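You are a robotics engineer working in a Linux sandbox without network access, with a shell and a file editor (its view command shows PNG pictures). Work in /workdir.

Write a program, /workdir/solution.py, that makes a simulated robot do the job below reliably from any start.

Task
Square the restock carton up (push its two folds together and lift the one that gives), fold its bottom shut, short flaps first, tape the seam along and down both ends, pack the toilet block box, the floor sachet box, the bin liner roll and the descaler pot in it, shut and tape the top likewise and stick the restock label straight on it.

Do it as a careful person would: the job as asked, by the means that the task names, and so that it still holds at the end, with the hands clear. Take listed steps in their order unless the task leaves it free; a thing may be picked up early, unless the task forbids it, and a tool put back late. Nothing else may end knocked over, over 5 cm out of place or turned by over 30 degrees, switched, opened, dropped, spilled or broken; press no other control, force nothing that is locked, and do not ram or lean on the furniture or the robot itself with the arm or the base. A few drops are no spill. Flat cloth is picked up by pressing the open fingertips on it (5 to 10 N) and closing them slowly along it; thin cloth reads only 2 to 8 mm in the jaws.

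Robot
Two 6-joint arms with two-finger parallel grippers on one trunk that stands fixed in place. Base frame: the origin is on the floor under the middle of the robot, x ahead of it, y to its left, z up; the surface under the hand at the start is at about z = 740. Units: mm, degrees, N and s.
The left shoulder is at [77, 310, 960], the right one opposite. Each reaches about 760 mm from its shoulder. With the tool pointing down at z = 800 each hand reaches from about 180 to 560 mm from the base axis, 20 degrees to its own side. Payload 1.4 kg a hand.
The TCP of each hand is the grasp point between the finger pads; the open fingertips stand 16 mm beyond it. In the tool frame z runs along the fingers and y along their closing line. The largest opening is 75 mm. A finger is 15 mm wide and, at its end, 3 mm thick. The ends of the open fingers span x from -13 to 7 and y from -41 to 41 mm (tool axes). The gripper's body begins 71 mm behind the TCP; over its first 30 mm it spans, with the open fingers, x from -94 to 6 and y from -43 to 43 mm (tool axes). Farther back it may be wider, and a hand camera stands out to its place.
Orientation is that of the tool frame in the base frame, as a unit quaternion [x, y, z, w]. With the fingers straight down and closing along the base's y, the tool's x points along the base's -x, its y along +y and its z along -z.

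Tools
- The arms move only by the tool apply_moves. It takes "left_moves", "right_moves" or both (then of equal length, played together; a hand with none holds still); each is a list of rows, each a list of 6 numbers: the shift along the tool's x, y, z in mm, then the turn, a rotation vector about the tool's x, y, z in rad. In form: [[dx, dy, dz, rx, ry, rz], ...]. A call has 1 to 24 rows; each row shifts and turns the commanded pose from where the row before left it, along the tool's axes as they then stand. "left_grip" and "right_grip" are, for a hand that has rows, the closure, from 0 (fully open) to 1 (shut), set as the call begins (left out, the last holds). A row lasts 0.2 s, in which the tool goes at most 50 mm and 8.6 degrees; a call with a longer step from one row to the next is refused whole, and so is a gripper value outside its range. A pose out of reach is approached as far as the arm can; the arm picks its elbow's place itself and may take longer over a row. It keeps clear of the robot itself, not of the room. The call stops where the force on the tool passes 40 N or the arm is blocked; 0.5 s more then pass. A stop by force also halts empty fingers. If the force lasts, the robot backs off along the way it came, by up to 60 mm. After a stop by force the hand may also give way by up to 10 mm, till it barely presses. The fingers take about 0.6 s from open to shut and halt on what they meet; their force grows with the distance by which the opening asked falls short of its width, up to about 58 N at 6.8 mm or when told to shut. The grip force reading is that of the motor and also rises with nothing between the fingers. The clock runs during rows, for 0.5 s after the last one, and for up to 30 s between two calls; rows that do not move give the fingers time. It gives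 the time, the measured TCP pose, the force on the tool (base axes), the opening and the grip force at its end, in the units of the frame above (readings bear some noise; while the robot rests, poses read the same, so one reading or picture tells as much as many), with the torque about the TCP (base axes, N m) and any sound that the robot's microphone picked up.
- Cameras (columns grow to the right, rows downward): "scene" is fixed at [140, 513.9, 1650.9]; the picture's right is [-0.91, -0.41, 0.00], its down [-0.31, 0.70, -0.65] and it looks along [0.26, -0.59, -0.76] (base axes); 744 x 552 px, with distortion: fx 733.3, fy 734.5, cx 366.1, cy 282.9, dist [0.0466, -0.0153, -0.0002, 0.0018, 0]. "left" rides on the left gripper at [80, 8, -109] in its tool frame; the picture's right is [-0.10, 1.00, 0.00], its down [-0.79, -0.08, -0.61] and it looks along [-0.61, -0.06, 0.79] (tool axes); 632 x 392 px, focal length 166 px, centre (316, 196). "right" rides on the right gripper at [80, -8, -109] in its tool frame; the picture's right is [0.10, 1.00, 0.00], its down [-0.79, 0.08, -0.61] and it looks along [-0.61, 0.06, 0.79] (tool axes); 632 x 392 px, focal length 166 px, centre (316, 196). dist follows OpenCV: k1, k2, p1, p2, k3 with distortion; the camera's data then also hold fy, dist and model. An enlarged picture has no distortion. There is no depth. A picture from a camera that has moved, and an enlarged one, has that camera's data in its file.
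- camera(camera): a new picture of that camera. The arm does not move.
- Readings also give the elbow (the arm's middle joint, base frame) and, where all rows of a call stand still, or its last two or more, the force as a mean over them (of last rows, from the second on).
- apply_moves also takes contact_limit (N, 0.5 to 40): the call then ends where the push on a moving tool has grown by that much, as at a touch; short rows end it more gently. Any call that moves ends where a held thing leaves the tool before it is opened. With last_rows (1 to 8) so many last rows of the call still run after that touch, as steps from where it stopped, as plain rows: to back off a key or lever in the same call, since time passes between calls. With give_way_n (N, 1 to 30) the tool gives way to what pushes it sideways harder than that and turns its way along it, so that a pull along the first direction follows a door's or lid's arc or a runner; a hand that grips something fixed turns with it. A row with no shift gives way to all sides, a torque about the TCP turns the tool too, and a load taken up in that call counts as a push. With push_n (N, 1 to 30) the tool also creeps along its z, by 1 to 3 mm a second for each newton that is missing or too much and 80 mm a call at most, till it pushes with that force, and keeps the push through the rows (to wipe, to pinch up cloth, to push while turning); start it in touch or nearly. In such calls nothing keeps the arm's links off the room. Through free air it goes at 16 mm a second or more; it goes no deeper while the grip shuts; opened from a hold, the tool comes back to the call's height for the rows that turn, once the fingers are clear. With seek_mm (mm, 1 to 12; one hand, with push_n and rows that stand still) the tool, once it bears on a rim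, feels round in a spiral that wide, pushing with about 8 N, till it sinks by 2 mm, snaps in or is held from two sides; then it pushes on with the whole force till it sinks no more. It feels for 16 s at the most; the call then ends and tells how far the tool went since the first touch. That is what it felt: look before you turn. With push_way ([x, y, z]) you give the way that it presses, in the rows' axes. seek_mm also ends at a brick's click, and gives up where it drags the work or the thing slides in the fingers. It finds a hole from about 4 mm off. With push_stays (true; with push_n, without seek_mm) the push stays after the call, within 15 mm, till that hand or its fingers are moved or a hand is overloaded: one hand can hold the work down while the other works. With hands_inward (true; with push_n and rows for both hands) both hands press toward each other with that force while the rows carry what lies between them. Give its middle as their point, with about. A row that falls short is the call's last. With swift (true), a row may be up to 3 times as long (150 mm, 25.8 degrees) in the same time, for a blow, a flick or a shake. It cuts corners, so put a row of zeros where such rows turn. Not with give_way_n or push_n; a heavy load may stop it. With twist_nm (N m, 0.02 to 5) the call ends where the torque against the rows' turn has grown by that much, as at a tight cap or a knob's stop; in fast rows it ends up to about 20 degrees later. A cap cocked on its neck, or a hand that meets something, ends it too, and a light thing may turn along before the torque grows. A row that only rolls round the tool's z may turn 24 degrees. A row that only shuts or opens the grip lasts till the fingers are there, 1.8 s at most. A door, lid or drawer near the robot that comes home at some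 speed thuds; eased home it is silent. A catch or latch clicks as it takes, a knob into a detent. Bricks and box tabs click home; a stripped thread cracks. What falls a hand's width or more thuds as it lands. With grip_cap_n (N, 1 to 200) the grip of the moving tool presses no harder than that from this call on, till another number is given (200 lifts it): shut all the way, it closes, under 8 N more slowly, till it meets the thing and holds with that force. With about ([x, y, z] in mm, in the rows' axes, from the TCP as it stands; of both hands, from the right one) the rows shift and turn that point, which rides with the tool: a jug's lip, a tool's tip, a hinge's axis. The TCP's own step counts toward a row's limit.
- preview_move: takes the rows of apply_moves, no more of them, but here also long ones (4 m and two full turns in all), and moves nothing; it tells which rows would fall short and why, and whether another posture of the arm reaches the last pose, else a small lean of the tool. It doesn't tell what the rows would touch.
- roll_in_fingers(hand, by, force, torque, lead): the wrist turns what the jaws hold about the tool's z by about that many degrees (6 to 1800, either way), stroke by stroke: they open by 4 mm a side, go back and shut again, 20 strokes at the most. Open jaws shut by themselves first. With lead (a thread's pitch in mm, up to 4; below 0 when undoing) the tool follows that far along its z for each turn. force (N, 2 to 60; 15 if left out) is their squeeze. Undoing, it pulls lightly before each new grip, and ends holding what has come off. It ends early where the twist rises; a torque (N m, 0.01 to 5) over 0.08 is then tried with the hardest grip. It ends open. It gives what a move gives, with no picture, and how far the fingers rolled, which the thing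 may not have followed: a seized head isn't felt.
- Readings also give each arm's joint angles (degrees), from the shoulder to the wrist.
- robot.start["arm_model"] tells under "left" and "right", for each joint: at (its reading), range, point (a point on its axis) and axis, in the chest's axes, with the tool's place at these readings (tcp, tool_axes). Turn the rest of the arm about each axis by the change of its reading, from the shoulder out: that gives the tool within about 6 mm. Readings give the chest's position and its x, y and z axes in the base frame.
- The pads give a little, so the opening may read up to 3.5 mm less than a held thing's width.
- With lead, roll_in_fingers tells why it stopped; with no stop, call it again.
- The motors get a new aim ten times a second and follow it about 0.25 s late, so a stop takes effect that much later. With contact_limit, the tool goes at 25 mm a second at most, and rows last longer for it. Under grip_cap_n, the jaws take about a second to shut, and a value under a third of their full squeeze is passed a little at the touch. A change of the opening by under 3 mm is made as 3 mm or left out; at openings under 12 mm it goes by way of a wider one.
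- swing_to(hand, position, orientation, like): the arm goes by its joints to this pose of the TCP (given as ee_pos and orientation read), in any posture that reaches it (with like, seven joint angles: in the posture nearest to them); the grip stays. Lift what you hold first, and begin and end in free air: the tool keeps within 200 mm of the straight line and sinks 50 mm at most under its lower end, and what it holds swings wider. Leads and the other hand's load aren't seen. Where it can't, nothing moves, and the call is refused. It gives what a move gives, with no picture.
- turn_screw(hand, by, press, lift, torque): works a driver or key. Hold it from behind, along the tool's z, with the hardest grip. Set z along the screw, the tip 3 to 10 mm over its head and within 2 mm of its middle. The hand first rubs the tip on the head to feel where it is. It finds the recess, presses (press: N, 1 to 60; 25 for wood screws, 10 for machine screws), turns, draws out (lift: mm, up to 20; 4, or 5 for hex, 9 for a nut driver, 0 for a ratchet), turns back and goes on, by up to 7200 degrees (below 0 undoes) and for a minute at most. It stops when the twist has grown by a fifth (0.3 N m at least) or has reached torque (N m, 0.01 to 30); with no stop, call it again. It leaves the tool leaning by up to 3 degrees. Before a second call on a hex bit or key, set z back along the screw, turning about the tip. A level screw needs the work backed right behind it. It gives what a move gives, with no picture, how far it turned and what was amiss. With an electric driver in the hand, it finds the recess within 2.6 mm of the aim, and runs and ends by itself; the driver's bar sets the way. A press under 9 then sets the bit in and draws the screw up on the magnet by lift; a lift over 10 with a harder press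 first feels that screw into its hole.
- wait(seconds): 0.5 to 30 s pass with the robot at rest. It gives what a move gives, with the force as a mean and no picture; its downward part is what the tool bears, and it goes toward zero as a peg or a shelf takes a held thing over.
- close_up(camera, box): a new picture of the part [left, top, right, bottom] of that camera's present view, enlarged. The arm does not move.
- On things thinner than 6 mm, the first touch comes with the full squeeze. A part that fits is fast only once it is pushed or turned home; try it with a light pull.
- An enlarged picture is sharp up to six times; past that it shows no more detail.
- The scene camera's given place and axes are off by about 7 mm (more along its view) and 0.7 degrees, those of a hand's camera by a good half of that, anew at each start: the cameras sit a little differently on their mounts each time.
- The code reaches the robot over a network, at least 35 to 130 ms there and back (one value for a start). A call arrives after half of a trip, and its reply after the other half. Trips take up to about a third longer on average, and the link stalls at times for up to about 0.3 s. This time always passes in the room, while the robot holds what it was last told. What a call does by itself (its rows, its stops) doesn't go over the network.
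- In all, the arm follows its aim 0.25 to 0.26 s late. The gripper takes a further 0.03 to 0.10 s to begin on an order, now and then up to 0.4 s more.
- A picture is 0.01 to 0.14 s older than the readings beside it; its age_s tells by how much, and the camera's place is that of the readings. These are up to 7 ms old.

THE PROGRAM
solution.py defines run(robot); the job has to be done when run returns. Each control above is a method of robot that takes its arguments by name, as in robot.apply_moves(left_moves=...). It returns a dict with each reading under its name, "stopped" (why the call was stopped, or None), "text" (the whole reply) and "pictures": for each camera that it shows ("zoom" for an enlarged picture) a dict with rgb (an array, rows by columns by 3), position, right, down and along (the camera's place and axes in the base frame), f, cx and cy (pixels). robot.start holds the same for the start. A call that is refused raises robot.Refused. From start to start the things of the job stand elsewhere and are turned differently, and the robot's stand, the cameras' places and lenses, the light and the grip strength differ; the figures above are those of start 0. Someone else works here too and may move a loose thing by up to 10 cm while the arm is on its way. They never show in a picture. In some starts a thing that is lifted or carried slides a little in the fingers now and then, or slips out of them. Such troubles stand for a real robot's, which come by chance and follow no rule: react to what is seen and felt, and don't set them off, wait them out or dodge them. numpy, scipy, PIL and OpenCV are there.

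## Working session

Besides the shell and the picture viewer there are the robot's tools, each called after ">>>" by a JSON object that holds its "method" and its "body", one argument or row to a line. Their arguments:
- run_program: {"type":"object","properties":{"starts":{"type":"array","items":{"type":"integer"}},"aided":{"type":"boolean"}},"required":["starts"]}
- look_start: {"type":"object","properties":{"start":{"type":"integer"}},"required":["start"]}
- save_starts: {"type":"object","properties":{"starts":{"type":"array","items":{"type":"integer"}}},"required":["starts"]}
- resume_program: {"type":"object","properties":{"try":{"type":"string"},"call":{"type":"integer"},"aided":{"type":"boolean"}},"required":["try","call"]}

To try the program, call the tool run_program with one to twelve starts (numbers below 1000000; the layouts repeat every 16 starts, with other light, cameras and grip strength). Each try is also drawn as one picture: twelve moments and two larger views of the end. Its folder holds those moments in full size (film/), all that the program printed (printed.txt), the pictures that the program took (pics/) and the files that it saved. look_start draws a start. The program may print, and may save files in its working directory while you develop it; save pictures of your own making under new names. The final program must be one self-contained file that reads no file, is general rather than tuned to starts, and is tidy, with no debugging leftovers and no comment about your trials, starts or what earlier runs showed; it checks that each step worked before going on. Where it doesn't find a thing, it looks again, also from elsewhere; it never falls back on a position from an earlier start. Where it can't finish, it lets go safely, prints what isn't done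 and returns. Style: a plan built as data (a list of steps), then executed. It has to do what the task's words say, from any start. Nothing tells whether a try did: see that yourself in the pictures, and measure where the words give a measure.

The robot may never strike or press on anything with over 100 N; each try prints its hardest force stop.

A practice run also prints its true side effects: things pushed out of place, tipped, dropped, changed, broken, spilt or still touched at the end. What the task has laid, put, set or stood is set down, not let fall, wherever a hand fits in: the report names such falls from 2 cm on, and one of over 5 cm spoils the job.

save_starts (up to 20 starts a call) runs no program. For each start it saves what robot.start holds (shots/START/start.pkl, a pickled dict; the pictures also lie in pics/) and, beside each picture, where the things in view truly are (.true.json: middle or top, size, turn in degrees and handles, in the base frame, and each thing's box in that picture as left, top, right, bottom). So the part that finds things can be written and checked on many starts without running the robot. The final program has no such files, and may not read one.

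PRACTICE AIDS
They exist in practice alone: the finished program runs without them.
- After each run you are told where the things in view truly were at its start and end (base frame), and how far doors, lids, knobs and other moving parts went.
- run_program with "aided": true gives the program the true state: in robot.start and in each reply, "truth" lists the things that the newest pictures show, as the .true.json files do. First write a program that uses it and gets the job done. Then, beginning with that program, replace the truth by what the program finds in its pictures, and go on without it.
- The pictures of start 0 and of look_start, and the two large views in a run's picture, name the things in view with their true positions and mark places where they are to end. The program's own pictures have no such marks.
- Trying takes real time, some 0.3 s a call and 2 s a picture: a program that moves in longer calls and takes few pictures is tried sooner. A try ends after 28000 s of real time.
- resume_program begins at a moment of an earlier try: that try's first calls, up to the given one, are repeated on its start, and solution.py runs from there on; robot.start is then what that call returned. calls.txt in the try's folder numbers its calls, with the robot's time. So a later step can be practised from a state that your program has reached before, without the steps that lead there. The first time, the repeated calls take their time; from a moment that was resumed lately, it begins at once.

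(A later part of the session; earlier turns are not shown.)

```bash
cd /workdir && sed -n 1,270p job.py
```

```text
from scene import *


class Opening(Carrying):
    """Making room, squaring the carton up and turning it."""

    def shove(self, name, goal, grips, force):
        """Move a thing over the table with two fingertips, each pressing at a point of it in a direction."""
        path = np.array([between(self.at[name], goal, t) for t in np.r_[0, np.linspace(0, 1, 5), 1]])
        gaps = np.r_[28, np.zeros(5), 28][:, None]
        tracks, pushes = {}, {}
        for arm, (point, way) in zip(self.arms, grips):
            ways = path[:, :3, :3] @ way
            others = [[self.left.body(T, 0, 55)] for T in tracks[self.left]] if tracks else [
                [block(T, (400, 600, 2000), [point[0] - 250, 0, 0])] for T in path]
            shapes = [self.shape(T) + other for T, other in zip(path, others)]
            tracks[arm] = self.stroke(arm, place(path, point) - gaps * ways, shapes, arm.hand(0, 30), f'move the {name}', STANCES[:, :, 2] @ ways[3] * 2)
            pushes[arm] = force * ways
        for arm in self.arms:
            self.reach(arm, tracks[arm][0], 0)
        self.move({arm: track[1] for arm, track in tracks.items()}, mm=8)
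        self.move({arm: track[1:6] for arm, track in tracks.items()}, {arm: push[1:6] for arm, push in pushes.items()}, mm=12, deg=4)
        self.move({arm: track[[5, 6]] for arm, track in tracks.items()}, {arm: np.zeros((2, 3)) for arm in self.arms}, mm=10)
        self.at[name] = goal
        self.watch('shoved', 700, goal[:3, 3])
        self.look(name, 50, 20)

    def move_carton(self, goal):
        self.shove('carton', goal, [([side * (LONG / 2 + 4), 0, 20], [-side, 0, 0]) for side in (1, -1)], 8)

    def squaring(self, flat, *but):
        """For each hand: the best track along which to open a flat carton, the point that does it, and its score."""
        along, near = flat[:3, 0], flat[:3, 1]
        inward, away, flip = grid([24, 30, 36, 43], np.arange(-10, 51, 6), [1, -1])
        arc = np.array([0, 30, 60, 90, 115, 140])
        paths = {self.left: [[FOLD_A + 12, 0, 1], [FOLD_A - 5, 0, 1]],
                 self.right: np.r_[[[FOLD_C - 22, 0, 0]], np.c_[FOLD_B - 175 * cos(arc), 0 * arc, 7 + 165 * sin(arc)]]}
        plans = {}
        for arm, path in paths.items():
            way = -UP - arm.side * np.outer(np.tan(np.radians(inward)), along) - np.outer(np.tan(np.radians(away)), near)
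            point = TIP - np.outer(flip, [0, 20, 0]) * (arm is self.right)
            tracks = pose(place(flat, path), axes(way, flip[:, None] * near)[:, None], point[:, None])
            scores = arm.rate(tracks, [[TRUNK, *self.room('flat carton', *but)]] * len(path), arm.hand(40 * (arm is self.right), 35))
            liking = -np.abs(away - 16) / 80 - np.abs(inward - (43 if arm is self.left else 30)) / 25
            k = np.argmax(np.where(scores > 0, scores.clip(None, 1) + liking, scores - 9))
            plans[arm] = tracks[k], point[k], scores[k]
        return plans

    def choose_station(self, *but):
        """The spot nearest to the arms' favourite where the carton has room to stand and turn."""
        spots = np.transpose(grid(np.arange(400, 490, 10), np.arange(-190, -80, 10), [TABLE + 20]))
        lack = (140 - self.inside(spots)).clip(0) + (185 - clearance(spots[:, None] + [NONE, 40 * UP], 0, self.room('flat carton', *but)[1:])).clip(0)
        self.station = spots[np.argmin(2 * lack + np.linalg.norm(spots[:, :2] - STATION, axis=1)), :2]

    def squaring_place(self):
        """The pose nearest to the flat carton's own at which both hands reach its folds well."""
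        flat = self.at['flat carton']
        x, y, turn = grid(*[np.arange(-200, 201, 25)] * 2, np.arange(-45, 46, 15))
        poses = pose(flat[:3, 3] + np.c_[x, y, 0 * x], spin(UP, turn) @ flat[:3, :3])
        rim = dotted(rectangle(FOLD_C, FOLD_A, -136, 136, 4), 60)[0]
        away = np.linalg.norm(place(poses, rim) - place(flat, rim), axis=-1).mean(1)
        free = clearance(place(poses, rim), 0, self.room('flat carton', *GOODS)[1:]) > 25
        free = free & (self.inside(place(poses, rim)).min(1) > -20) | (away < 1)
        for goal in poses[free][np.argsort(away[free])]:
            if min(score for _, _, score in self.squaring(goal, *GOODS).values()) > (0.5 if np.allclose(goal, flat) else 1.1):
                return goal
        raise Failed('there is no place to square the carton up')

    def make_room(self):
        """Choose where the carton is to stand, clear the goods from there and slide the flat carton within reach."""
        self.choose_station(*GOODS)
        flat, goal = self.at['flat carton'], self.squaring_place()
        self.note('station', self.station, 'flat', step(flat, goal))
        keep_out = self.keep_out() + [self.left.body(self.squaring(goal, *GOODS)[self.left][0][0], 0, 15)]
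        keep_out += [block(between(flat, goal, t), (440, 300, 200), [-80, 0, 0]) for t in np.linspace(0, 1, 4)]
        box = self.facing(self.station, UPRIGHT, PACKING)
        for name in [*GOODS] * 2:
            balls = LOADS[name].balls
            if clearance(place(self.at[name], balls[:, :3]), balls[:, 3], keep_out) < -5:
                way = self.staging(name, box, keep_out, 0.45)
                if way[0] > 0.15:
                    self.carry(name, *way)
        self.choose_station()
        if not np.allclose(goal, flat):
            self.shove('flat carton', goal, [([x, 0, 12], -UP) for x in (70, -90)], 7)

    def square_up(self):
        """Push the two folds together, lift the one that gives, and bend the walls over till they stay square."""
        left, right = self.arms
        plans = self.squaring(self.at['flat carton'])
        self.note('square', 'both', 'score', min(plan[2] for plan in plans.values()))
        if min(score for _, _, score in plans.values()) <= 0:
            raise Failed('the hands cannot reach the folds')
        for arm, (track, _, _) in plans.items():
            self.reach(arm, shifted(track[0], 70 * UP), 40 * (arm is right))
        self.confirm('flat carton')
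        flat, right.point = self.at['flat carton'], plans[right][1]
        along = flat[:3, 0]

        def to(arm, point):
            return pose(point, plans[arm][0][0, :3, :3], arm.point)

        def arc(angles, lower=0):
            angles, lower = np.asarray(angles), np.asarray(lower)
            return to(right, fold + np.outer(172 - 172 * cos(angles) - 0.5 * lower, along) + np.outer(172 * sin(angles) - lower, UP))

        def squeeze(force, track):
            track = np.reshape(track, (-1, 4, 4))
            self.move({left: [left.aim] * len(track), right: track}, {left: -force * along - 8 * UP, right: force * along}, mm=4)
            if np.linalg.norm(right.working - place(right.aim, right.point)) > 12 + force:
                raise Failed('a fingertip has slipped off its fold')
            return np.linalg.norm(left.working - right.working)

        spots = {left: place(flat, [FOLD_A + 11, 0, 0]), right: place(flat, [FOLD_C - 16, 0, 0])}
        self.move({arm: to(arm, spot + np.outer([25, 8], UP)) for arm, spot in spots.items()}, mm=10)
        self.move({arm: to(arm, spot) for arm, spot in spots.items()}, dict.fromkeys(self.arms, -2 * UP), mm=3)
        table = right.working[2]
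        self.note('table', left.working, right.working)
        if max(table, left.working[2]) > TABLE + 12:
            raise Failed('a fingertip has not come down on the table')
        self.move({left: to(left, left.working), right: to(right, right.working + 6 * UP)}, {left: -8 * UP, right: NONE})
        fold = np.r_[(left.working - (FOLD_A - FOLD_C + 4) * along)[:2], table + 5]
        self.go(right, to(right, fold), mm=4)
        self.go(right, to(right, fold + 3 * along), push=3 * along, mm=4)
        fold, hardest = right.working - 1.5 * along, min(20, right.strength(along))
        for rise in np.array([7, 6, 8, 5, 8.8]) - self.attempt % 3:
            fold[2], miss = table + rise, 0
            for _ in range(4):
                self.go(right, to(right, fold - 7 * along - miss * UP), push=NONE, mm=3)
                self.go(right, shifted(right.aim, 9 * along), mm=2)
                self.note(rise, right.working - fold)
                if abs(right.working[2] - fold[2]) < 1:
                    break
                miss += 0.8 * (right.working[2] - fold[2])
            squeeze(4, right.aim)
            shut = squeeze(10, to(right, right.working - 1.5 * along + UP))
            squeeze(hardest, shifted(right.aim, 10 * UP))
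            self.go(right, arc([8, 14]), mm=4)
            span = squeeze(10, arc([22, 30]))
            self.watch('lifted', 600, flat[:3, 3] - 85 * along)
            self.note(shut, span)
            if span < shut - 7:
                break
            squeeze(4, arc([20, 10, 0]))
        else:
            raise Failed('the flat carton does not give')
        flat = shifted(flat, along * ((left.working - flat[:3, 3]) @ along - FOLD_A))
        angles = np.arange(35, 91, 5)
        forces = np.interp(angles, [35, 60, 90], [7, 4, 3])[:, None] * along
        self.move({left: [left.aim] * len(angles), right: arc(angles, np.interp(angles, [35, 80], [0, 20]))},
                  {left: -forces - 6 * UP, right: forces - 3 * UP}, mm=15)
        self.move({left: left.aim, right: right.aim}, {left: NONE, right: along - 12 * UP})
        self.go(left, [shifted(left.aim, 20 * along + 25 * UP), shifted(left.aim, 130 * along + 170 * UP)])
        self.watch('pressed', 600, flat[:3, 3] + 80 * UP)
        self.go(right, shifted(arc(np.arange(95, 141, 5), 18), -10 * along), push=-5 * UP, mm=10)
        self.watch('over', 600, flat[:3, 3] + 80 * UP)
        self.go(right, shifted(arc(np.arange(135, 84, -5), 18), -10 * along), push=-2 * UP, mm=15)
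        self.go(right, [shifted(right.aim, 25 * UP - 8 * along), shifted(right.aim, 55 * UP - 50 * along)], push=NONE, mm=12)
        right.point = TIP
        del self.at['flat carton']
        self.box, self.corner = pose(place(flat, [-45, 0, WIDE / 2]), axes(flat[:3, 1], along)), 82
        self.look('carton', 50, 15)

    def stand_up(self, goal):
        """Tip the carton, which lies open toward the robot, upright by its upper long flap."""
        arm, start = self.right, self.box
        edge = np.array([0, WIDE / 2 + 2, TABLE - goal[2, 3]])
        here = pose(place(start, edge), start[:3, :3])
        there = pose(place(goal, edge), goal[:3, :3] @ spin([1, 0, 0], -90))
        pivots = np.array([here] * 4 + [shifted(here, 22 * UP), shifted(there, 22 * UP)] + [there] * 5)
        skew, flip = grid(np.arange(-45, 46, 15), [1, -1])
        corners = np.transpose(grid([-122, 122], [-87], [edge[2], 50]))
        plans = []
        for tip, top in zip(*grid([28, 36, 45], [62, 70, 80, 90])):
            angles = np.r_[0, 0, tip / 2, tip, tip, 50, 50, top, (top + 90) / 2, 90, 90]
            boxes = pivots @ pose(NONE, spin([1, 0, 0], angles), edge)
            loose = spin([-1, 0, 0], angles - angles.clip(tip, top))
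            jaws = loose @ (spin([0, 1, 0], skew) @ axes(-UP, flip[:, None] * [1, 0, 0]))[:, None]
            tracks = boxes @ pose([-WIDE / 2 * cos(self.corner), -WIDE / 2, RIM[3] + 62], jaws)
            tracks[:, [0, -1]] = tracks[:, [0, -1]] @ pose(-55 * UP)
            scores = arm.rate(tracks, [[TRUNK, *self.room(), *self.shape(T)[:-2]] for T in boxes], arm.hand(50))
            scores = np.minimum(scores, 0.5 + clearance(place(boxes, corners), 0, self.room()[1:]).min() / 30)
            merit = np.where(scores > 0, scores.clip(None, 0.8) - np.abs(skew) / 200 + (tip + top) / 150, scores - 9)
            plans.append((merit.max(), tracks[merit.argmax()], top))
        merit, track, top = max(plans, key=lambda plan: plan[0])
        self.note('stand up', 'right', 'score', merit, 'top', top, 'z', track[0, :3, 2].round(1))
        if merit < -1:
            raise Failed('the right hand cannot reach to stand the carton up')
        self.park(self.left)
        self.reach(arm, track[0], 60)
        track[:5] = self.confirm('carton', [arm]) @ track[:5]
        self.go(arm, track[1:4], mm=11)
        self.go(arm, arm.aim, width=0)
        self.watch('pinched')
        if not 1 < arm.width < 7:
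            raise Failed('the flap is not in the jaws')
        self.go(arm, track[4:7], mm=15, deg=4)
        self.go(arm, track[7], mm=10, deg=3)
        self.watch('tipped')
        self.go(arm, arm.aim, width=18)
        self.go(arm, track[8:10], mm=10)
        self.go(arm, arm.aim, width=44)
        self.go(arm, shifted(track[10], 10 * UP), mm=14)
        self.box, self.corner = goal, 90 if self.lower == SHUT else 86
        self.look('carton', 40, 15)

    def turn_over(self):
        """Clamp the carton between the hands by its end walls, give it a quarter turn and set it down on its side."""
        left, right = self.arms
        start = self.box @ pose(NONE, spin([1, 0, 0], 180))
        goal = self.facing(self.station + [35, 0], TABLE + WIDE / 2 + 2, 85)
        seam = start[:3, 0]
        part = np.r_[0, 0, 0, np.linspace(0, 1, 7), 1, 1]
        heights = np.r_[start[2, 3] + np.array([0, 0, 22, 38, 46, 46, 46, 42, 34, 22]), goal[2, 3] - 2, goal[2, 3]]
        spots = start[:2, 3] + part[:, None] * (goal[:2, 3] - start[:2, 3])
        turns = spin(UP, wrap(heading(goal[:3, 0]) - heading(seam)) * part) @ spin(seam, 90 * part)
        boxes = pose(np.c_[spots, heights], turns @ start[:3, :3])
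        shapes = [carton(T, STRAIGHT, SHUT) for T in boxes]
        inward = -boxes[:, :3, 0]
        reach = -inward * np.r_[LONG / 2 + 28, np.full(10, LONG / 2 + 5), LONG / 2 + 28][:, None]
        drives, pivots = place(boxes, [0, -30, 0]) + reach, place(boxes, [0, -58, 0]) - reach
        twist, first, last = grid(np.arange(0, 360, 15), np.arange(-40, 51, 10), np.arange(-40, 51, 10))
        across = (turns @ (spin(seam, twist) @ UP)[:, None, :, None])[..., 0]
        lean = (first[:, None] + (last - first)[:, None] * part)[..., None]
        R = axes(cos(lean) * inward - sin(lean) * across, across)
        drive = self.best(left, pose(drives, R, TIP), shapes, left.hand(75, 30), 'turn the carton')
        pivot = self.best(right, pose(pivots, STANCES[:, None], TIP), shapes,
                          right.hand(0, 50), 'turn the carton', STANCES[:, :, 2] @ -inward[5] / 3)
        self.reach(left, drive[0], 75)
        self.reach(right, pivot[0], 0)
        self.move({left: drive[1], right: pivot[1]}, mm=8)
        self.move({left: drive[1], right: pivot[1]}, {left: 8 * inward[1], right: -8 * inward[1]})
        self.move({left: drive[2:-2], right: pivot[2:-2]}, {left: 8 * inward[2:-2], right: -8 * inward[2:-2]}, mm=15, deg=4)
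        self.watch('turned')
        self.move({left: drive[-2], right: pivot[-2]}, mm=10)
        self.move({left: drive[-2], right: pivot[-2]}, {left: NONE, right: NONE})
        self.move({left: drive[-1], right: pivot[-1]}, mm=10)
        self.box, self.upper, self.lower = boxes[-1], STRAIGHT, SHUT
        self.watch('set down')
        self.look('carton', 50, 15)


class Closing(Opening):
    """Folding and taping the upper end of the carton."""

    def flap_frame(self, k, angle):
        """Frame on the crease of an upper flap, in the carton's axes: z up the flap, x out of its outer face."""
        out = level([0, 180, 90, -90][k])
        hinge = pose(out * (LONG, WIDE)[k // 2] / 2 + UP * RIM[k], axes(UP, out))
        return hinge @ pose(NONE, spin([0, -1, 0], angle))

    def flap_point(self, k, angles, radii, along=0):
        """Where a fingertip lies on the outside of an upper flap at these angles, and the flap's outward normals."""
        frames = self.box @ shifted(self.flap_frame(k, angles), [along, 0, 0])
        return frames[:, :3, 3] + 5 * frames[:, :3, 0] + np.reshape(radii, (-1, 1)) * frames[:, :3, 2], frames[:, :3, 0]

    def fold_short(self):
        """Bend both short flaps in, so far that they spring back to lie nearly flat."""
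        angles = np.r_[-15, np.linspace(0, 124, 10)]
        shapes = [self.shape(upper=(max(a, 0) + 10, max(a, 0) + 10, *self.upper[2:])) for a in angles]
        tracks, pushes = {}, {}
        for k, arm in enumerate(self.arms):
            beyond = block(self.box, (300, 300, 2000), [-arm.side * 130, 0, 0])
            points, normals = self.flap_point(k, angles, np.interp(angles, [0, 90], [70, 64]))
            others = [[self.left.body(T, 0)] for T in tracks[self.left]] if k else [[beyond]] * len(angles)
            tracks[arm] = self.stroke(arm, points, [s + o for s, o in zip(shapes, others)], arm.hand(0, 30), 'fold a short flap')
            pushes[arm] = -normals * np.interp(angles, [0, 15, 60, 100], [0, 3.5, 7, 5])[:, None]
        for arm in self.arms:
            self.reach(arm, tracks[arm][0], 0)
        self.move({arm: track[1:] for arm, track in tracks.items()}, {arm: f[1:] for arm, f in pushes.items()}, mm=8)
```

```bash
cd /workdir && sed -n 271,520p job.py; cat devjob.py ghost.py g6.py solution.py
```

```text
        self.watch('short in')
        self.move({arm: shifted(arm.aim, 75 * UP + 10 * arm.side * self.box[:3, 0]) for arm in self.arms}, dict.fromkeys(self.arms, NONE), mm=15)
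        self.upper = (68, 68, 0, 0)
        self.watch('free')
        self.look('carton')

    def pinch_track(self, k, angles, boxes, others):
        """Poses in which the left hand holds the end of a long flap at these angles; first and last stand back."""
        side = 1 if k == 2 else -1
        skew, flip = grid(np.arange(30, 91, 10), [1, -1])
        jaws = spin([side, 0, 0], skew) @ axes(-UP, flip[:, None] * [0, 1, 0])
        tracks = boxes @ self.flap_frame(k, np.array(angles)) @ pose([0, -100 * side, 64], jaws)[:, None]
        tracks[:, [0, -1]] = tracks[:, [0, -1]] @ pose(-60 * UP)
        shapes = [self.shape(T, (90, 90, *self.upper[2:])) for T in boxes]
        shapes = [shape[:3 * k + 1] + shape[3 * k + 2:] + more for shape, more in zip(shapes, others)]
        return self.best(self.left, tracks, shapes, self.left.hand(24, 20), 'bend a long flap')

    def pinch_flap(self, T):
        self.go(self.left, T, mm=15)
        self.go(self.left, T, width=0)
        if not 1 < self.left.width < 7:
            raise Failed('the flap is not in the jaws')

    def fold_near(self):
        """Hold both short flaps down with the right hand while the left bends the near flap over them
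        and draws the carton round by it."""
        left, right, box = self.left, self.right, self.box
        goal = self.facing(self.station, box[2, 3], TAPING)
        head = np.arange(-20, 21, 5)
        bar = pose(place(box, [56, -15, RIM[0] + 2]), leaning(heading(box[:3, 0]) + head, 39, 180), TIP)
        bar = self.best(right, shifted(bar[:, None], np.outer([50, 0], UP)), [self.shape(upper=(115, 115, 0, -60))] * 2,
                        right.hand(0, 20), 'hold the short flaps', -np.abs(head) / 20)
        boxes = np.array([box] * 6 + [between(box, goal, 0.5)] + [goal] * 3)
        track = self.pinch_track(2, [0, 0, 20, 38, 66, 38, 38, 38, 57, 57], boxes, [[right.body(bar[1], 0)]] * 4 + [[]] * 6)
        self.reach(left, track[0], 50)
        self.reach(right, bar[0], 0)
        self.pinch_flap(track[1])
        self.go(left, track[1], push=-7 * UP)
        self.go(right, bar[1], push=-3 * UP, mm=8)
        self.go(left, track[2:4], push=-6 * UP, mm=6, deg=3)
        self.go(right, shifted(bar[1] @ pose(-20 * UP), 80 * UP), push=NONE, mm=12)
        self.go(left, track[4], push=-5 * UP, mm=6, deg=3)
        self.watch('bent')
        self.go(left, track[5], push=NONE, mm=8, deg=4)
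        self.go(left, track[6:8], mm=10, deg=3)
        self.box, self.corner = goal, 90
        self.go(left, track[8], push=-5 * UP, mm=6, deg=3)
        self.upper = (88, 88, 55, 0)
        self.watch('turned')
        self.look('carton', arms=[right])
        angles = np.r_[30, 45, 57, 70, 80, 90]
        points, normals = self.flap_point(2, angles, 64, -70)
        forces = -normals * np.array([0, 0, 3, 5, 6, 9])[:, None]
        shapes = [self.shape(upper=(90, 90, max(a, 55) + 8, 0)) + [left.body()] for a in angles]
        near = self.stroke(right, points, shapes, right.hand(0, 20), 'fold a long flap')
        self.reach(right, near[0], 0)
        self.go(right, near[1:3], push=forces[1:3], mm=8)
        self.go(left, left.aim, push=NONE, width=30)
        self.go(left, track[9], mm=12)
        self.go(right, near[3:], push=forces[3:], mm=8)
        self.upper = (90, 90, 90, 0)
        self.watch('near shut')

    def fold_far(self):
        """Bend the far flap in and shut it with the open left hand, which then bears on both sides of the seam."""
        left, right = self.arms
        self.look('carton', arms=[left])
        box = self.box
        track = self.pinch_track(3, [0, 0, 25, 50, 70, 50, 36, 36], np.array([box] * 8), [[right.body()]] * 8)
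        self.reach(left, track[0], 50)
        self.pinch_flap(track[1])
        self.go(left, track[2:5], push=np.outer([-5, -5, -5], UP), mm=6, deg=3)
        self.watch('bent')
        self.go(left, track[5:7], push=NONE, mm=8, deg=4)
        self.go(left, left.aim, width=30)
        self.go(left, track[7], mm=12)
        self.upper = (90, 90, 90, 36)
        angles = np.r_[10, 30, 45, 60, 75, 90]
        points, normals = self.flap_point(3, angles, 64, 85)
        tilt, flip = grid(np.arange(0, 61, 10), [0, 180])
        tracks = pose(points + 22 * box[:3, 1] - 2 * normals, leaning(heading(box[:3, 0]) + 180, tilt, flip)[:, None], TIP)
        track = self.best(left, tracks, [self.shape(upper=SHUT) + [right.body()]] * 6, left.hand(44, 25), 'hold the flaps')
        forces = -normals * np.array([0, 0, 2.5, 5, 6.5, 10])[:, None]
        self.reach(left, track[0], 44)
        self.go(left, track[1:], push=forces[1:], mm=8)
        self.move({left: left.aim, right: right.aim}, {left: -15 * UP, right: NONE})
        self.go(right, shifted(right.aim, 40 * UP), mm=12)
        self.upper = SHUT
        self.watch('held')
        self.look('carton', arms=[right])

    def roll(self, frame, path, hold, cant=0):
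        """Lead the gun's roller along rows of (x, z, lean, push along the seam, push down), while the left
        hand keeps the carton where it is. Returns how often the tape was heard to unroll."""
        left, right, seam = self.left, self.right, frame[:3, 0]
        x, z, lean, along, down = np.transpose(path)
        self.move({right: gun_pose(frame, x, z, lean, cant) @ TAPING_GRIP, left: [left.aim] * len(x)},
                  {right: np.outer(along, seam) - np.outer(down, UP), left: -np.outer(0.65 * along, seam) - hold * UP}, mm=7, deg=3)
        self.roller(path[-1])
        if np.linalg.norm(right.working - place(right.aim, right.point)) > 28:
            raise Failed('the roller is stuck')
        return self.heard.count('rip')

    def tape(self):
        """Roll one strip up the near end wall, along the seam and down the far end wall, and cut it there."""
        left, right, box, rest = self.left, self.right, self.box, self.at['tape gun']
        self.fetch('tape gun', right, TAPING_GRIP)
        right.point = place(np.linalg.inv(TAPING_GRIP), NONE)
        self.reach(right, gun_pose(box, -165, -66, 80) @ TAPING_GRIP)
        self.roll(box, [(-135, -66, 80, 0, 0), (-133, -66, 80, 5, 0)], 15)
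        frame = box @ pose([place(np.linalg.inv(box), right.working)[0] + 133, 0, 0])
        near = self.roll(frame, [(-133, -7, 80, 5, -0.8)], 15)
        self.roll(frame, [(-135, -7, 80, 0, 0), (-141, 0, 82, 0, 0), (-139, 20, 85, 0, 0), (-128, 28, 88, 0, 0), (-111, 28, 90, 0, 0)], 15)
        along = self.roll(frame, [(-111, 14, 90, 0, 1), (-111, 11, 90, 0, 7)], 12)
        frame = frame @ pose([0, 0, place(np.linalg.inv(box), right.working)[2] - TOP - 11])
        along += self.roll(frame, [(-60, 11, 92, 0.5, 7)], 12) + self.roll(frame, [(10, 11, 95, 0.5, 7)], 12)
        ahead = [(10, 10, 95), (60, 10, 110), (112, 10, 128), (144, 0, 145), (134, -20, 155), (134, -62, 155), (140, -60, 115)]
        bodies = [right.body(gun_pose(box, *row) @ TAPING_GRIP, berth=70) for row in ahead]
        x, k = grid([20, 60, 95], np.flatnonzero(STANCES[:, 2, 2] < -0.5))
        spots = pose(place(box, np.c_[x, 0 * x - 55, 0 * x + TOP + 2]), STANCES[k], TIP)
        hold = self.best(left, spots[:, None], [self.shape() + bodies], left.hand(0, 30), 'hold the carton', -x / 200)[0]
        self.go(left, left.aim, push=NONE)
        self.go(left, shifted(left.aim, 25 * UP + 10 * box[:3, 0]), mm=10)
        self.reach(left, shifted(hold, 25 * UP), 0)
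        self.go(left, hold, mm=8)
        self.go(left, hold, push=-8 * UP)
        self.watch('half')
        along += self.roll(frame, [(112, 11, 128, 0.5, 7)], 8)
        self.roll(frame, [(112, 12, 130, 0, 0), (120, 24, 134, 0, 0), (140, 20, 140, 0, 0), (150, 2, 148, 0, 0), (148, -16, 155, 0, 0)], 12, 3)
        far = self.roll(frame, [(136, -16, 155, 0, 0), (134, -16, 155, -4.5, 0)], 15, 3)
        frame = frame @ pose([place(np.linalg.inv(frame), right.working)[0] - 134, 0, 0])
        far += self.roll(frame, [(134, -66, 155, -4.5, 0.5)], 15, 3)
        self.note('rips', near, along, far)
        for lean in (130, 122, 114):
            self.roll(frame, [(max(136, 122 + 12 * cos(lean) + 28.6 * sin(lean)), -64, lean, -4.5, 0)], 15)
            if 'snap' in self.heard:
                break
        self.roll(frame, [(140, -62, lean, 0, 0), (160, -50, 125, 0, 0), (165, 35, 115, 0, 0)], 5)
        self.go(left, left.aim, push=NONE)
        self.go(left, shifted(left.aim, 40 * UP), mm=10)
        self.watch('taped')
        self.park(left)
        self.set_down('tape gun', right, TAPING_GRIP, [shifted(rest @ TAPING_GRIP, 65 * UP), rest @ TAPING_GRIP], 38)
        self.look('carton', 40, 15)
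        self.watch('taped2', 400)


class Job(Closing):
    """The whole job."""

    def labelling(self, box):
        """The best way to lay the label on the carton at this pose: its score, the arm and the grip."""
        tilt, skew, flip = grid([15, 22, 29, 36], np.arange(-45, 46, 15), [1, -1])
        grips = pose([0, -40, 0], spin(UP, skew) @ axes(np.c_[0 * tilt, cos(tilt), -sin(tilt)], flip[:, None] * [1, 0, 0]), TIP)
        picks, puts, ways = self.at['label'] @ grips, box @ LABEL_PLACE @ grips, []
        room = [[TRUNK, *self.room(), *self.shape(box)]] * 3
        for arm in self.arms:
            scores = np.minimum(*[arm.rate(np.stack([T @ pose(-50 * UP), T, shifted(T, 70 * UP)], 1), room, arm.hand(width, bare))
                                  for T, width, bare in ((picks, 24, 30), (puts, 10, 50))])
            scores = np.where(scores > 0, scores.clip(None, 0.9) - np.abs(skew) / 100 - np.abs(tilt - 25) / 100, scores - 1)
            ways.append((scores.max(), arm, grips[scores.argmax()]))
        return max(ways, key=lambda way: way[0])

    def present(self):
        """Move the carton to where a hand can lay the label on it."""
        x, y, turn = grid([-40, 0, 40], [-80, -40, 0], [75, 90, 105])
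        boxes = pose(np.c_[self.station + np.c_[x, y], 0 * x + UPRIGHT], spin(UP, turn))
        rim = place(boxes, dotted(rectangle(-122, 122, -87, 87, 0), 60)[0])
        boxes = boxes[(clearance(rim, 0, self.room()[1:]) > 20) & (self.inside(rim).min(1) > 0)]
        merits = [self.labelling(box)[0] - np.linalg.norm(step(self.box, box) * [1, 1, 1, 0, 0, 100]) / 600 for box in boxes]
        if merits and max(merits) > self.labelling(self.box)[0] + 0.1:
            self.move_carton(boxes[np.argmax(merits)])

    def rub(self, points, force):
        """Press a fingertip along a line of points on the label."""
        points = place(self.box @ LABEL_PLACE, np.c_[points, np.zeros(len(points))])
        spots = pose(points, STANCES[STANCES[:, 2, 2] < -0.75][:, None], TIP)
        shapes = [self.shape()] * len(points)
        arm = max(self.arms, key=lambda arm: arm.rate(spots, shapes, arm.hand(0, 30)).max())
        track = self.best(arm, spots, shapes, arm.hand(0, 30), 'rub the label')
        self.park(self.other(arm))
        self.reach(arm, shifted(track[0], 30 * UP), 0)
        self.go(arm, track[0], mm=10)
        self.go(arm, track[0], push=-force * UP)
        self.go(arm, track, mm=12)
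        self.go(arm, arm.aim, push=NONE)
        self.go(arm, shifted(arm.aim, 40 * UP), mm=12)
        self.park(arm)

    def stick_label(self):
        score, arm, grip = self.labelling(self.box)
        self.note('label', arm.name, 'score', score, grip[:3, 2])
        if score < -1:
            raise Failed('no hand can bring the label to the carton')
        self.park(self.other(arm))
        self.reach(arm, self.at['label'] @ grip @ pose(-50 * UP), 26)
        self.confirm('label', [arm])
        pick, laid = self.at['label'] @ grip, self.box @ LABEL_PLACE
        self.go(arm, pick, mm=10)
        self.settle(arm, place(pick, TIP))
        self.go(arm, shifted(arm.aim, 3 * UP), width=0)
        self.watch('pinched', 300, pick[:3, 3], arm.name)
        self.go(arm, shifted(pick, 95 * UP), mm=6)
        self.watch('peeled', 400, pick[:3, 3])
        self.watch('peeled2', 300, arm.tip, arm.name)
        x, y = grid([-30, 0, 30], [0, 30])
        arm.held = np.c_[place(np.linalg.inv(grip), np.c_[x, y - 10, -25 - y]), np.full(6, 22)]
        droop = np.array([60, 44, 33, 22, 11, 0])
        way = laid @ pose(np.c_[0 * droop, 97 - 97 * cos(droop.clip(0, 44)), 105 * sin(droop)]) @ grip
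        self.reach(arm, way[0])
        arm.held = NOTHING
        self.watch('over', 400)
        self.go(arm, way[1:3], mm=6)
        self.watch('near', 400)
        self.go(arm, way[3:], mm=6)
        self.watch('laid', 400)
        self.go(arm, arm.aim, push=-4 * UP)
        self.watch('pressed', 400)
        self.go(arm, arm.aim, push=NONE, width=12)
        self.watch('opened', 400)
        self.go(arm, way[-1] @ pose(-50 * UP), mm=8)
        self.watch('let go', 400)
        self.rub([(0, 30), (0, -48), (30, -48), (30, 48), (-30, 48), (-30, -48)], 5)
        self.watch('rubbed', 400)


PLAN = [
    ('make room', Job.make_room),
    ('square the carton up', Job.square_up),
    ('stand it on its top flaps', lambda job: job.stand_up(job.facing(job.station, ON_FLAPS, FOLDING))),
    ('lay the tape gun ready', Job.ready_gun),
    ('fold the short bottom flaps', Job.fold_short),
    ('fold the near bottom flap', Job.fold_near),
    ('fold the far bottom flap', Job.fold_far),
    ('tape the bottom', Job.tape),
    ('lay the carton on its side', Job.turn_over),
    ('stand it on its bottom', lambda job: job.stand_up(job.facing(job.station, UPRIGHT, PACKING))),
    ('pack the goods', Job.pack),
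    ('fold the short top flaps', Job.fold_short),
    ('fold the near top flap', Job.fold_near),
    ('fold the far top flap', Job.fold_far),
    ('tape the top', Job.tape),
    ('put the tape gun back', Job.return_gun),
    ('turn the carton for the label', Job.present),
    ('stick the label on', Job.stick_label)]
import sys,pickle,builtins,traceback,os
from job import *
np.set_printoptions(precision=1,suppress=True,linewidth=200)
def log(*a):
    with open('log.txt','a') as f: builtins.print(*[round(float(v),2) if isinstance(v,(float,np.floating)) else v for v in a],file=f)
OFF0={'left':np.array([-.65,.2,.6,1.85,-2.05,-4.75]),'right':np.array([.1,.05,-.45,-4.85,.35,-1.6])}
BASE0={'left':np.array([10.3,-1,3.2]),'right':np.array([-20.5,1.9,1.])}
PIV={'left top':(120,0,46.5),'right top':(-120,0,46.5),'back top':(0,85,51),'front top':(0,-85,51),'left bottom':(120,0,-46.5),'right bottom':(-120,0,-46.5),'back bottom':(0,85,-51),'front bottom':(0,-85,-51)}
def kabsch(A,B):
    A,B=np.array(A,float),np.array(B,float); R=Rotation.align_vectors(B-B.mean(0),A-A.mean(0))[0].as_matrix(); return pose(B.mean(0),R,A.mean(0))
class Dev(Job):
    n=0; t=0; truth={}; last=None; shown=()
    def __getstate__(s): return {k:v for k,v in s.__dict__.items() if k not in('robot','last')}
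    def note(s,*a): log('  ',*a)
    def take(s,r):
        super().take(r); s.last=r; s.t=r.get('time_s',s.t)
        if r.get('pictures') and not getattr(s,'pictured',0): s.truth={}
        s.pictured=bool(r.get('pictures'))
        s.truth={**s.truth,**{t['name']:t for t in r.get('truth',[])}}
        if hasattr(s,'started'): s.n+=1
        extra=[l for l in r.get('text','').split('\n') if l and not l.startswith(('time_s','chest','left_','right_','left joints','right joints','stops so far','Camera','camera','The picture','zoom')) and 'rip' not in l]
        if not r.get('pictures') and hasattr(s,'started'):
            with open('all.txt','a') as f: builtins.print(s.n,s.t,*[f'| {a.name[0]} {place(a.now,a.point).round()} e{(place(a.now,a.point)-place(a.aim,a.point)).round()} P{np.round(a.push)} F{a.force.round()} w{a.width:.0f} q{a.q.round()}' for a in s.arms if a.name+'_ee_pos' in r and a.aim is not None],file=f)
        if extra and not r.get('pictures'): log('  >>',s.n,s.t,str(extra)[:300])
        return r
    def mark(s,tag=''):
        os.makedirs('st',exist_ok=True); pickle.dump(s,open(f'st/{s.n}.pkl','wb'))
        if tag: log('== mark',s.n,tag)
    def zoom_at(s,c,X,size):
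        from vis import proj
        if c=='scene': p=s.scene; Wd,Hd=744,552
        else:
            a=getattr(s,c); k=a.side; T=a.now; R=T[:3,:3]; Wd,Hd=632,392
            p=dict(position=T[:3,3]+R@[80,8*k,-109],right=R@[-.098*k,.995,0],down=R@[-.79,-.078*k,-.608],along=R@[-.605,-.06*k,.794],f=166,cx=316,cy=196)
        u,v=proj(p,np.array(X,float)); z=(np.array(X)-p['position'])@p['along']
        if not np.isfinite(u): u,v,z=316,196,1
        w=min(p['f']*size/z,Wd); hh=w*Hd/Wd
        u=np.clip(u,w/2,Wd-w/2); v=np.clip(v,hh/2,Hd-hh/2)
        return s.take(s.robot.close_up(camera=c,box=[int(b) for b in (u-w/2,v-hh/2,u+w/2,v+hh/2)]))
    def true_box(s):
        A,B=[],[]
        for k,p in PIV.items():
            t=s.truth.get(f'restock carton {k} flap')
            if t: A.append(p); B.append(t['pivot'])
        return kabsch(A,B) if len(A)>=3 else None
    def true_pose(s,n):
        if n=='carton':
            T=s.true_box()
            if T is None: return None
            return T
        if n=='flat carton':
            t=s.truth.get('restock carton'); return t and pose(np.array(t['centre']),spin(UP,t['yaw']+180.))
        t=next((t for k,t in s.truth.items() if k.endswith({'label':'restock label'}.get(n,n))),None)
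        if not t: return None
        return pose(np.array(t['handles'][0]),spin(UP,t['yaw']),HANDLE) if 'gun' in n else pose(np.array(t['centre']),spin(UP,t['yaw']))
    def sighted(s,name,views,T,shares):
        Q=s.true_pose(name); s.ns=getattr(s,'ns',0)+1
        log('  see',s.ns,name,len(views),T[:3,3].round(),round(heading(T[:3,0])),(shares*100).round(),*(() if Q is None else ('ERR',(T-Q)[:3,3].round(),round(wrap(heading(T[:3,0])-heading(Q[:3,0]),180),1))))
        if len(views)<8: os.makedirs('see',exist_ok=True); pickle.dump(dict(name=name,views=views,guess=s.at[name],T=T,Q=Q,upper=s.upper,lower=s.lower,corner=s.corner,truth=s.truth,at=s.at),open(f'see/{s.ns}.pkl','wb'))
    def roller(s,row): Tape(s).L(str(tuple(round(float(v),1) for v in row)))
    def upright(s):
        T=s.true_box()
        if T is not None:
            x=T[:3,0]*np.sign(T[:3,0]@s.box[:3,0]); s.box=pose(T[:3,3],axes(UP,x))
    def watch(s,tag,size=650,at=None,cam='scene'):
        s.shown={'pack':tuple(GOODS),'stick_label':('restock label',)}.get(next((f.name for f in traceback.extract_stack() if f.name in('pack','stick_label')),''),())
        r=s.zoom_at(cam,s.box[:3,3]+[0,0,40] if at is None else at,size)
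        os.makedirs('w',exist_ok=True); cv2.imwrite(f'w/{s.n:04d} {tag}.png',r['pictures']['zoom']['rgb'][...,::-1])
        log(f'{tag} #{s.n} t{s.t:.0f}',*[f'| {a.name[0]} {a.tip.round()} err {(a.tip-place(a.aim,TIP)).round()} F{a.force.round()} w{a.width:.0f}' for a in s.arms])
        T=s.true_box(); ang={n[15:].replace(' flap','').replace(' wall','W').replace(' bottom','B').replace(' top','T').replace('ront','').replace('ack','').replace('eft','').replace('ight',''):round(t['now']) for n,t in s.truth.items() if n.startswith('restock carton') and 'now' in t}
        log('     ',*(() if T is None else (T[:3,3].round(),'hd',round(heading(T[:3,0])),'z',(T[:3,2]*100).round())),' '.join(f'{k}{v}' for k,v in sorted(ang.items())),*[(k[:5],t['centre'],t['yaw'],t['tilt']) for k,t in s.truth.items() if any(k.endswith(n) for n in s.shown)])
        s.mark()
def load(robot,run,call):
    s=pickle.load(open(f'/workdir/runs/{run}/st/{call}.pkl','rb')); s.robot=robot; s.n=call
    Rig.take(s,robot.start); return s
def fresh(robot,cache=True):
    import time
    s=Dev(robot); s.started=True
    s.scene={k:np.array(v) if isinstance(v,list) else v for k,v in robot.start['pictures']['scene'].items() if k!='rgb'}
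    f='/workdir/sv/c%s.pkl'%os.getcwd().split('start')[-1]
    if cache and os.path.exists(f):
        cal,s.at=pickle.load(open(f,'rb'))
        for a,c in zip(s.arms,cal): a.offset,a.base,a.lens,a.tint,a.eye,a.focal=c; s.rest(a)
    else:
        t=time.process_time(); s.take_stock(); log('stock',s.t,'cpu',time.process_time()-t)
        pickle.dump(([(a.offset,a.base,a.lens,a.tint,a.eye,a.focal) for a in s.arms],s.at),open(f,'wb'))
    return s
def guard(f):
    def run(robot):
        try: f(robot)
        except Exception: log(traceback.format_exc()[-700:])
    return run
def true_gun(j):
    t=j.truth.get('red tape gun')
    return t and (t['centre'],t['yaw'],t['tilt'],t['handles'],t['size'])
class Tape:
    def __init__(s,j): s.j=j; s.u=j.box[:3,0]
    def L(s,tag):
        j=s.j; R=j.right; G=np.linalg.inv(j.box)@R.now@np.linalg.inv(TAPING_GRIP); A=np.linalg.inv(j.box)@R.aim@np.linalg.inv(TAPING_GRIP)
        log(tag,f'#{j.n} roller',G[:3,3]-[0,0,53],'err',G[:3,3]-A[:3,3],'gam',round(np.degrees(np.arctan2(-G[2,0],G[0,0]))),'tilt',(G[:3,2][[0,2]]*57.3),'F',R.force@j.box[:3,:3],'w',R.width,'L',place(np.linalg.inv(j.box),j.left.tip).round(),'rip',j.heard.count('rip'),'SNAP'*j.heard.count('snap')); j.mark()
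"""kinematic ghost of the Job, for planning studies"""
import os,traceback,sys,numpy as np,builtins,pickle
sys.path.insert(0,'/workdir')
from job import *
np.set_printoptions(precision=1,suppress=True,linewidth=200)
class Ghost(Job):
    def __init__(s,L=None):
        s.take=lambda r:r; s.rest=lambda a:None
        Job.__init__(s,type('R',(),{'start':{}})); del s.rest
        s.scores=[]; s.heard='snap'; s.loud=False
        for a in s.arms:
            a.read=a.joints(pose([300,400*a.side,1000],leaning(0,15,0)))[0]; a.width=40; s.rest(a)
            a.eye=pose([80,8*a.side,-109],axes([-.605,-.06*a.side,.794],[-.098*a.side,.995,0])); a.focal=166
        if L is not None: s.at=pickle.load(open('/workdir/sv/at.pkl','rb'))[L]
    def note(s,*a):
        keys=[x if isinstance(x,str) else None for x in a]
        if 'score' in keys: s.scores.append((a[0],a[1][0],round(float(a[keys.index('score')+1]),2)))
        if s.loud: print('  ',*a)
    def watch(s,*a,**k): pass
    roller=sighted=watch
    def glance(s,*a,**k): return [0]
    def settle(s,*a): pass
    def locate(s,*a,**k): return True
    def move(s,tracks,push=None,width=None,**k):
        for a,t in tracks.items():
            t=np.reshape(t,(-1,4,4)); q,room=a.joints(t)
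            if room.min()<3:
                s.scores.append(('LOW',a.name[0],round(float(room.min()),1)))
                if room.min()<1 and os.environ.get('V'): print('   low',a.name,q[room.argmin()],[f.lineno for f in traceback.extract_stack() if f.filename.endswith(('job.py','scene.py'))])
            a.aim=t[-1]; a.read=q[-1]-a.offset
            if width and a in width: a.width=width[a] or {25:47,200:20}.get(k.get('grip_cap_n'),3 if len(t)==1 else 0)
from ghost import *
import time
def short(L,only=None):
    g=Ghost(L); o=[]; t0=time.time()
    for k,(name,f) in enumerate(PLAN):
        g.scores=[]; e=''
        try: f(g)
        except Failed as x: e=' FAILED '+str(x)
        s=[x for x in g.scores if x[0]!='LOW']; lo=[x[2] for x in g.scores if x[0]=='LOW']
        if k in (0,1,3,10,16,17) or e or any(x[2]<.4 for x in s): o.append(f'[{k}] '+' '.join(f'{x[0][:4]}:{x[1]}{x[2]}' for x in s if k in (0,1,3,10,16,17) or x[2]<.4)+(f' LOW{min(lo)}' if lo else '')+e)
        if e or k==only: break
    print(L,g.station,*o,flush=True)
if __name__=='__main__':
    for L in map(int,sys.argv[2:]): short(L,int(sys.argv[1]))
import sys; sys.path.insert(0,'/workdir')
from devjob import *
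def label(j):
    flat=j.at['flat carton']
    x,turn=grid([-150,-100,-50,0],np.arange(0,360,20))
    laid=flat@pose(np.c_[x,0*x,0*x+12],spin(UP,turn))
    boxes=laid@np.linalg.inv(LABEL_PLACE)
    j.upper=j.lower=SHUT; j.box=boxes[0]
    j.box=max(boxes,key=lambda b:j.labelling(b)[0]); log(j.box@LABEL_PLACE)
    try: j.stick_label()
    except Failed as e: log('FAILED',e)
    del j.at['carton']; j.upper=j.lower=STRAIGHT
    for a in j.arms: j.park(a)
@guard
def run(robot):
    j=fresh(robot); j.mark('stock')
    if os.getcwd().endswith('t9'): label(j)
    for k,(name,f) in enumerate(PLAN):
        log('#####',k,name,'t',j.t); f(j); j.mark(name)
```

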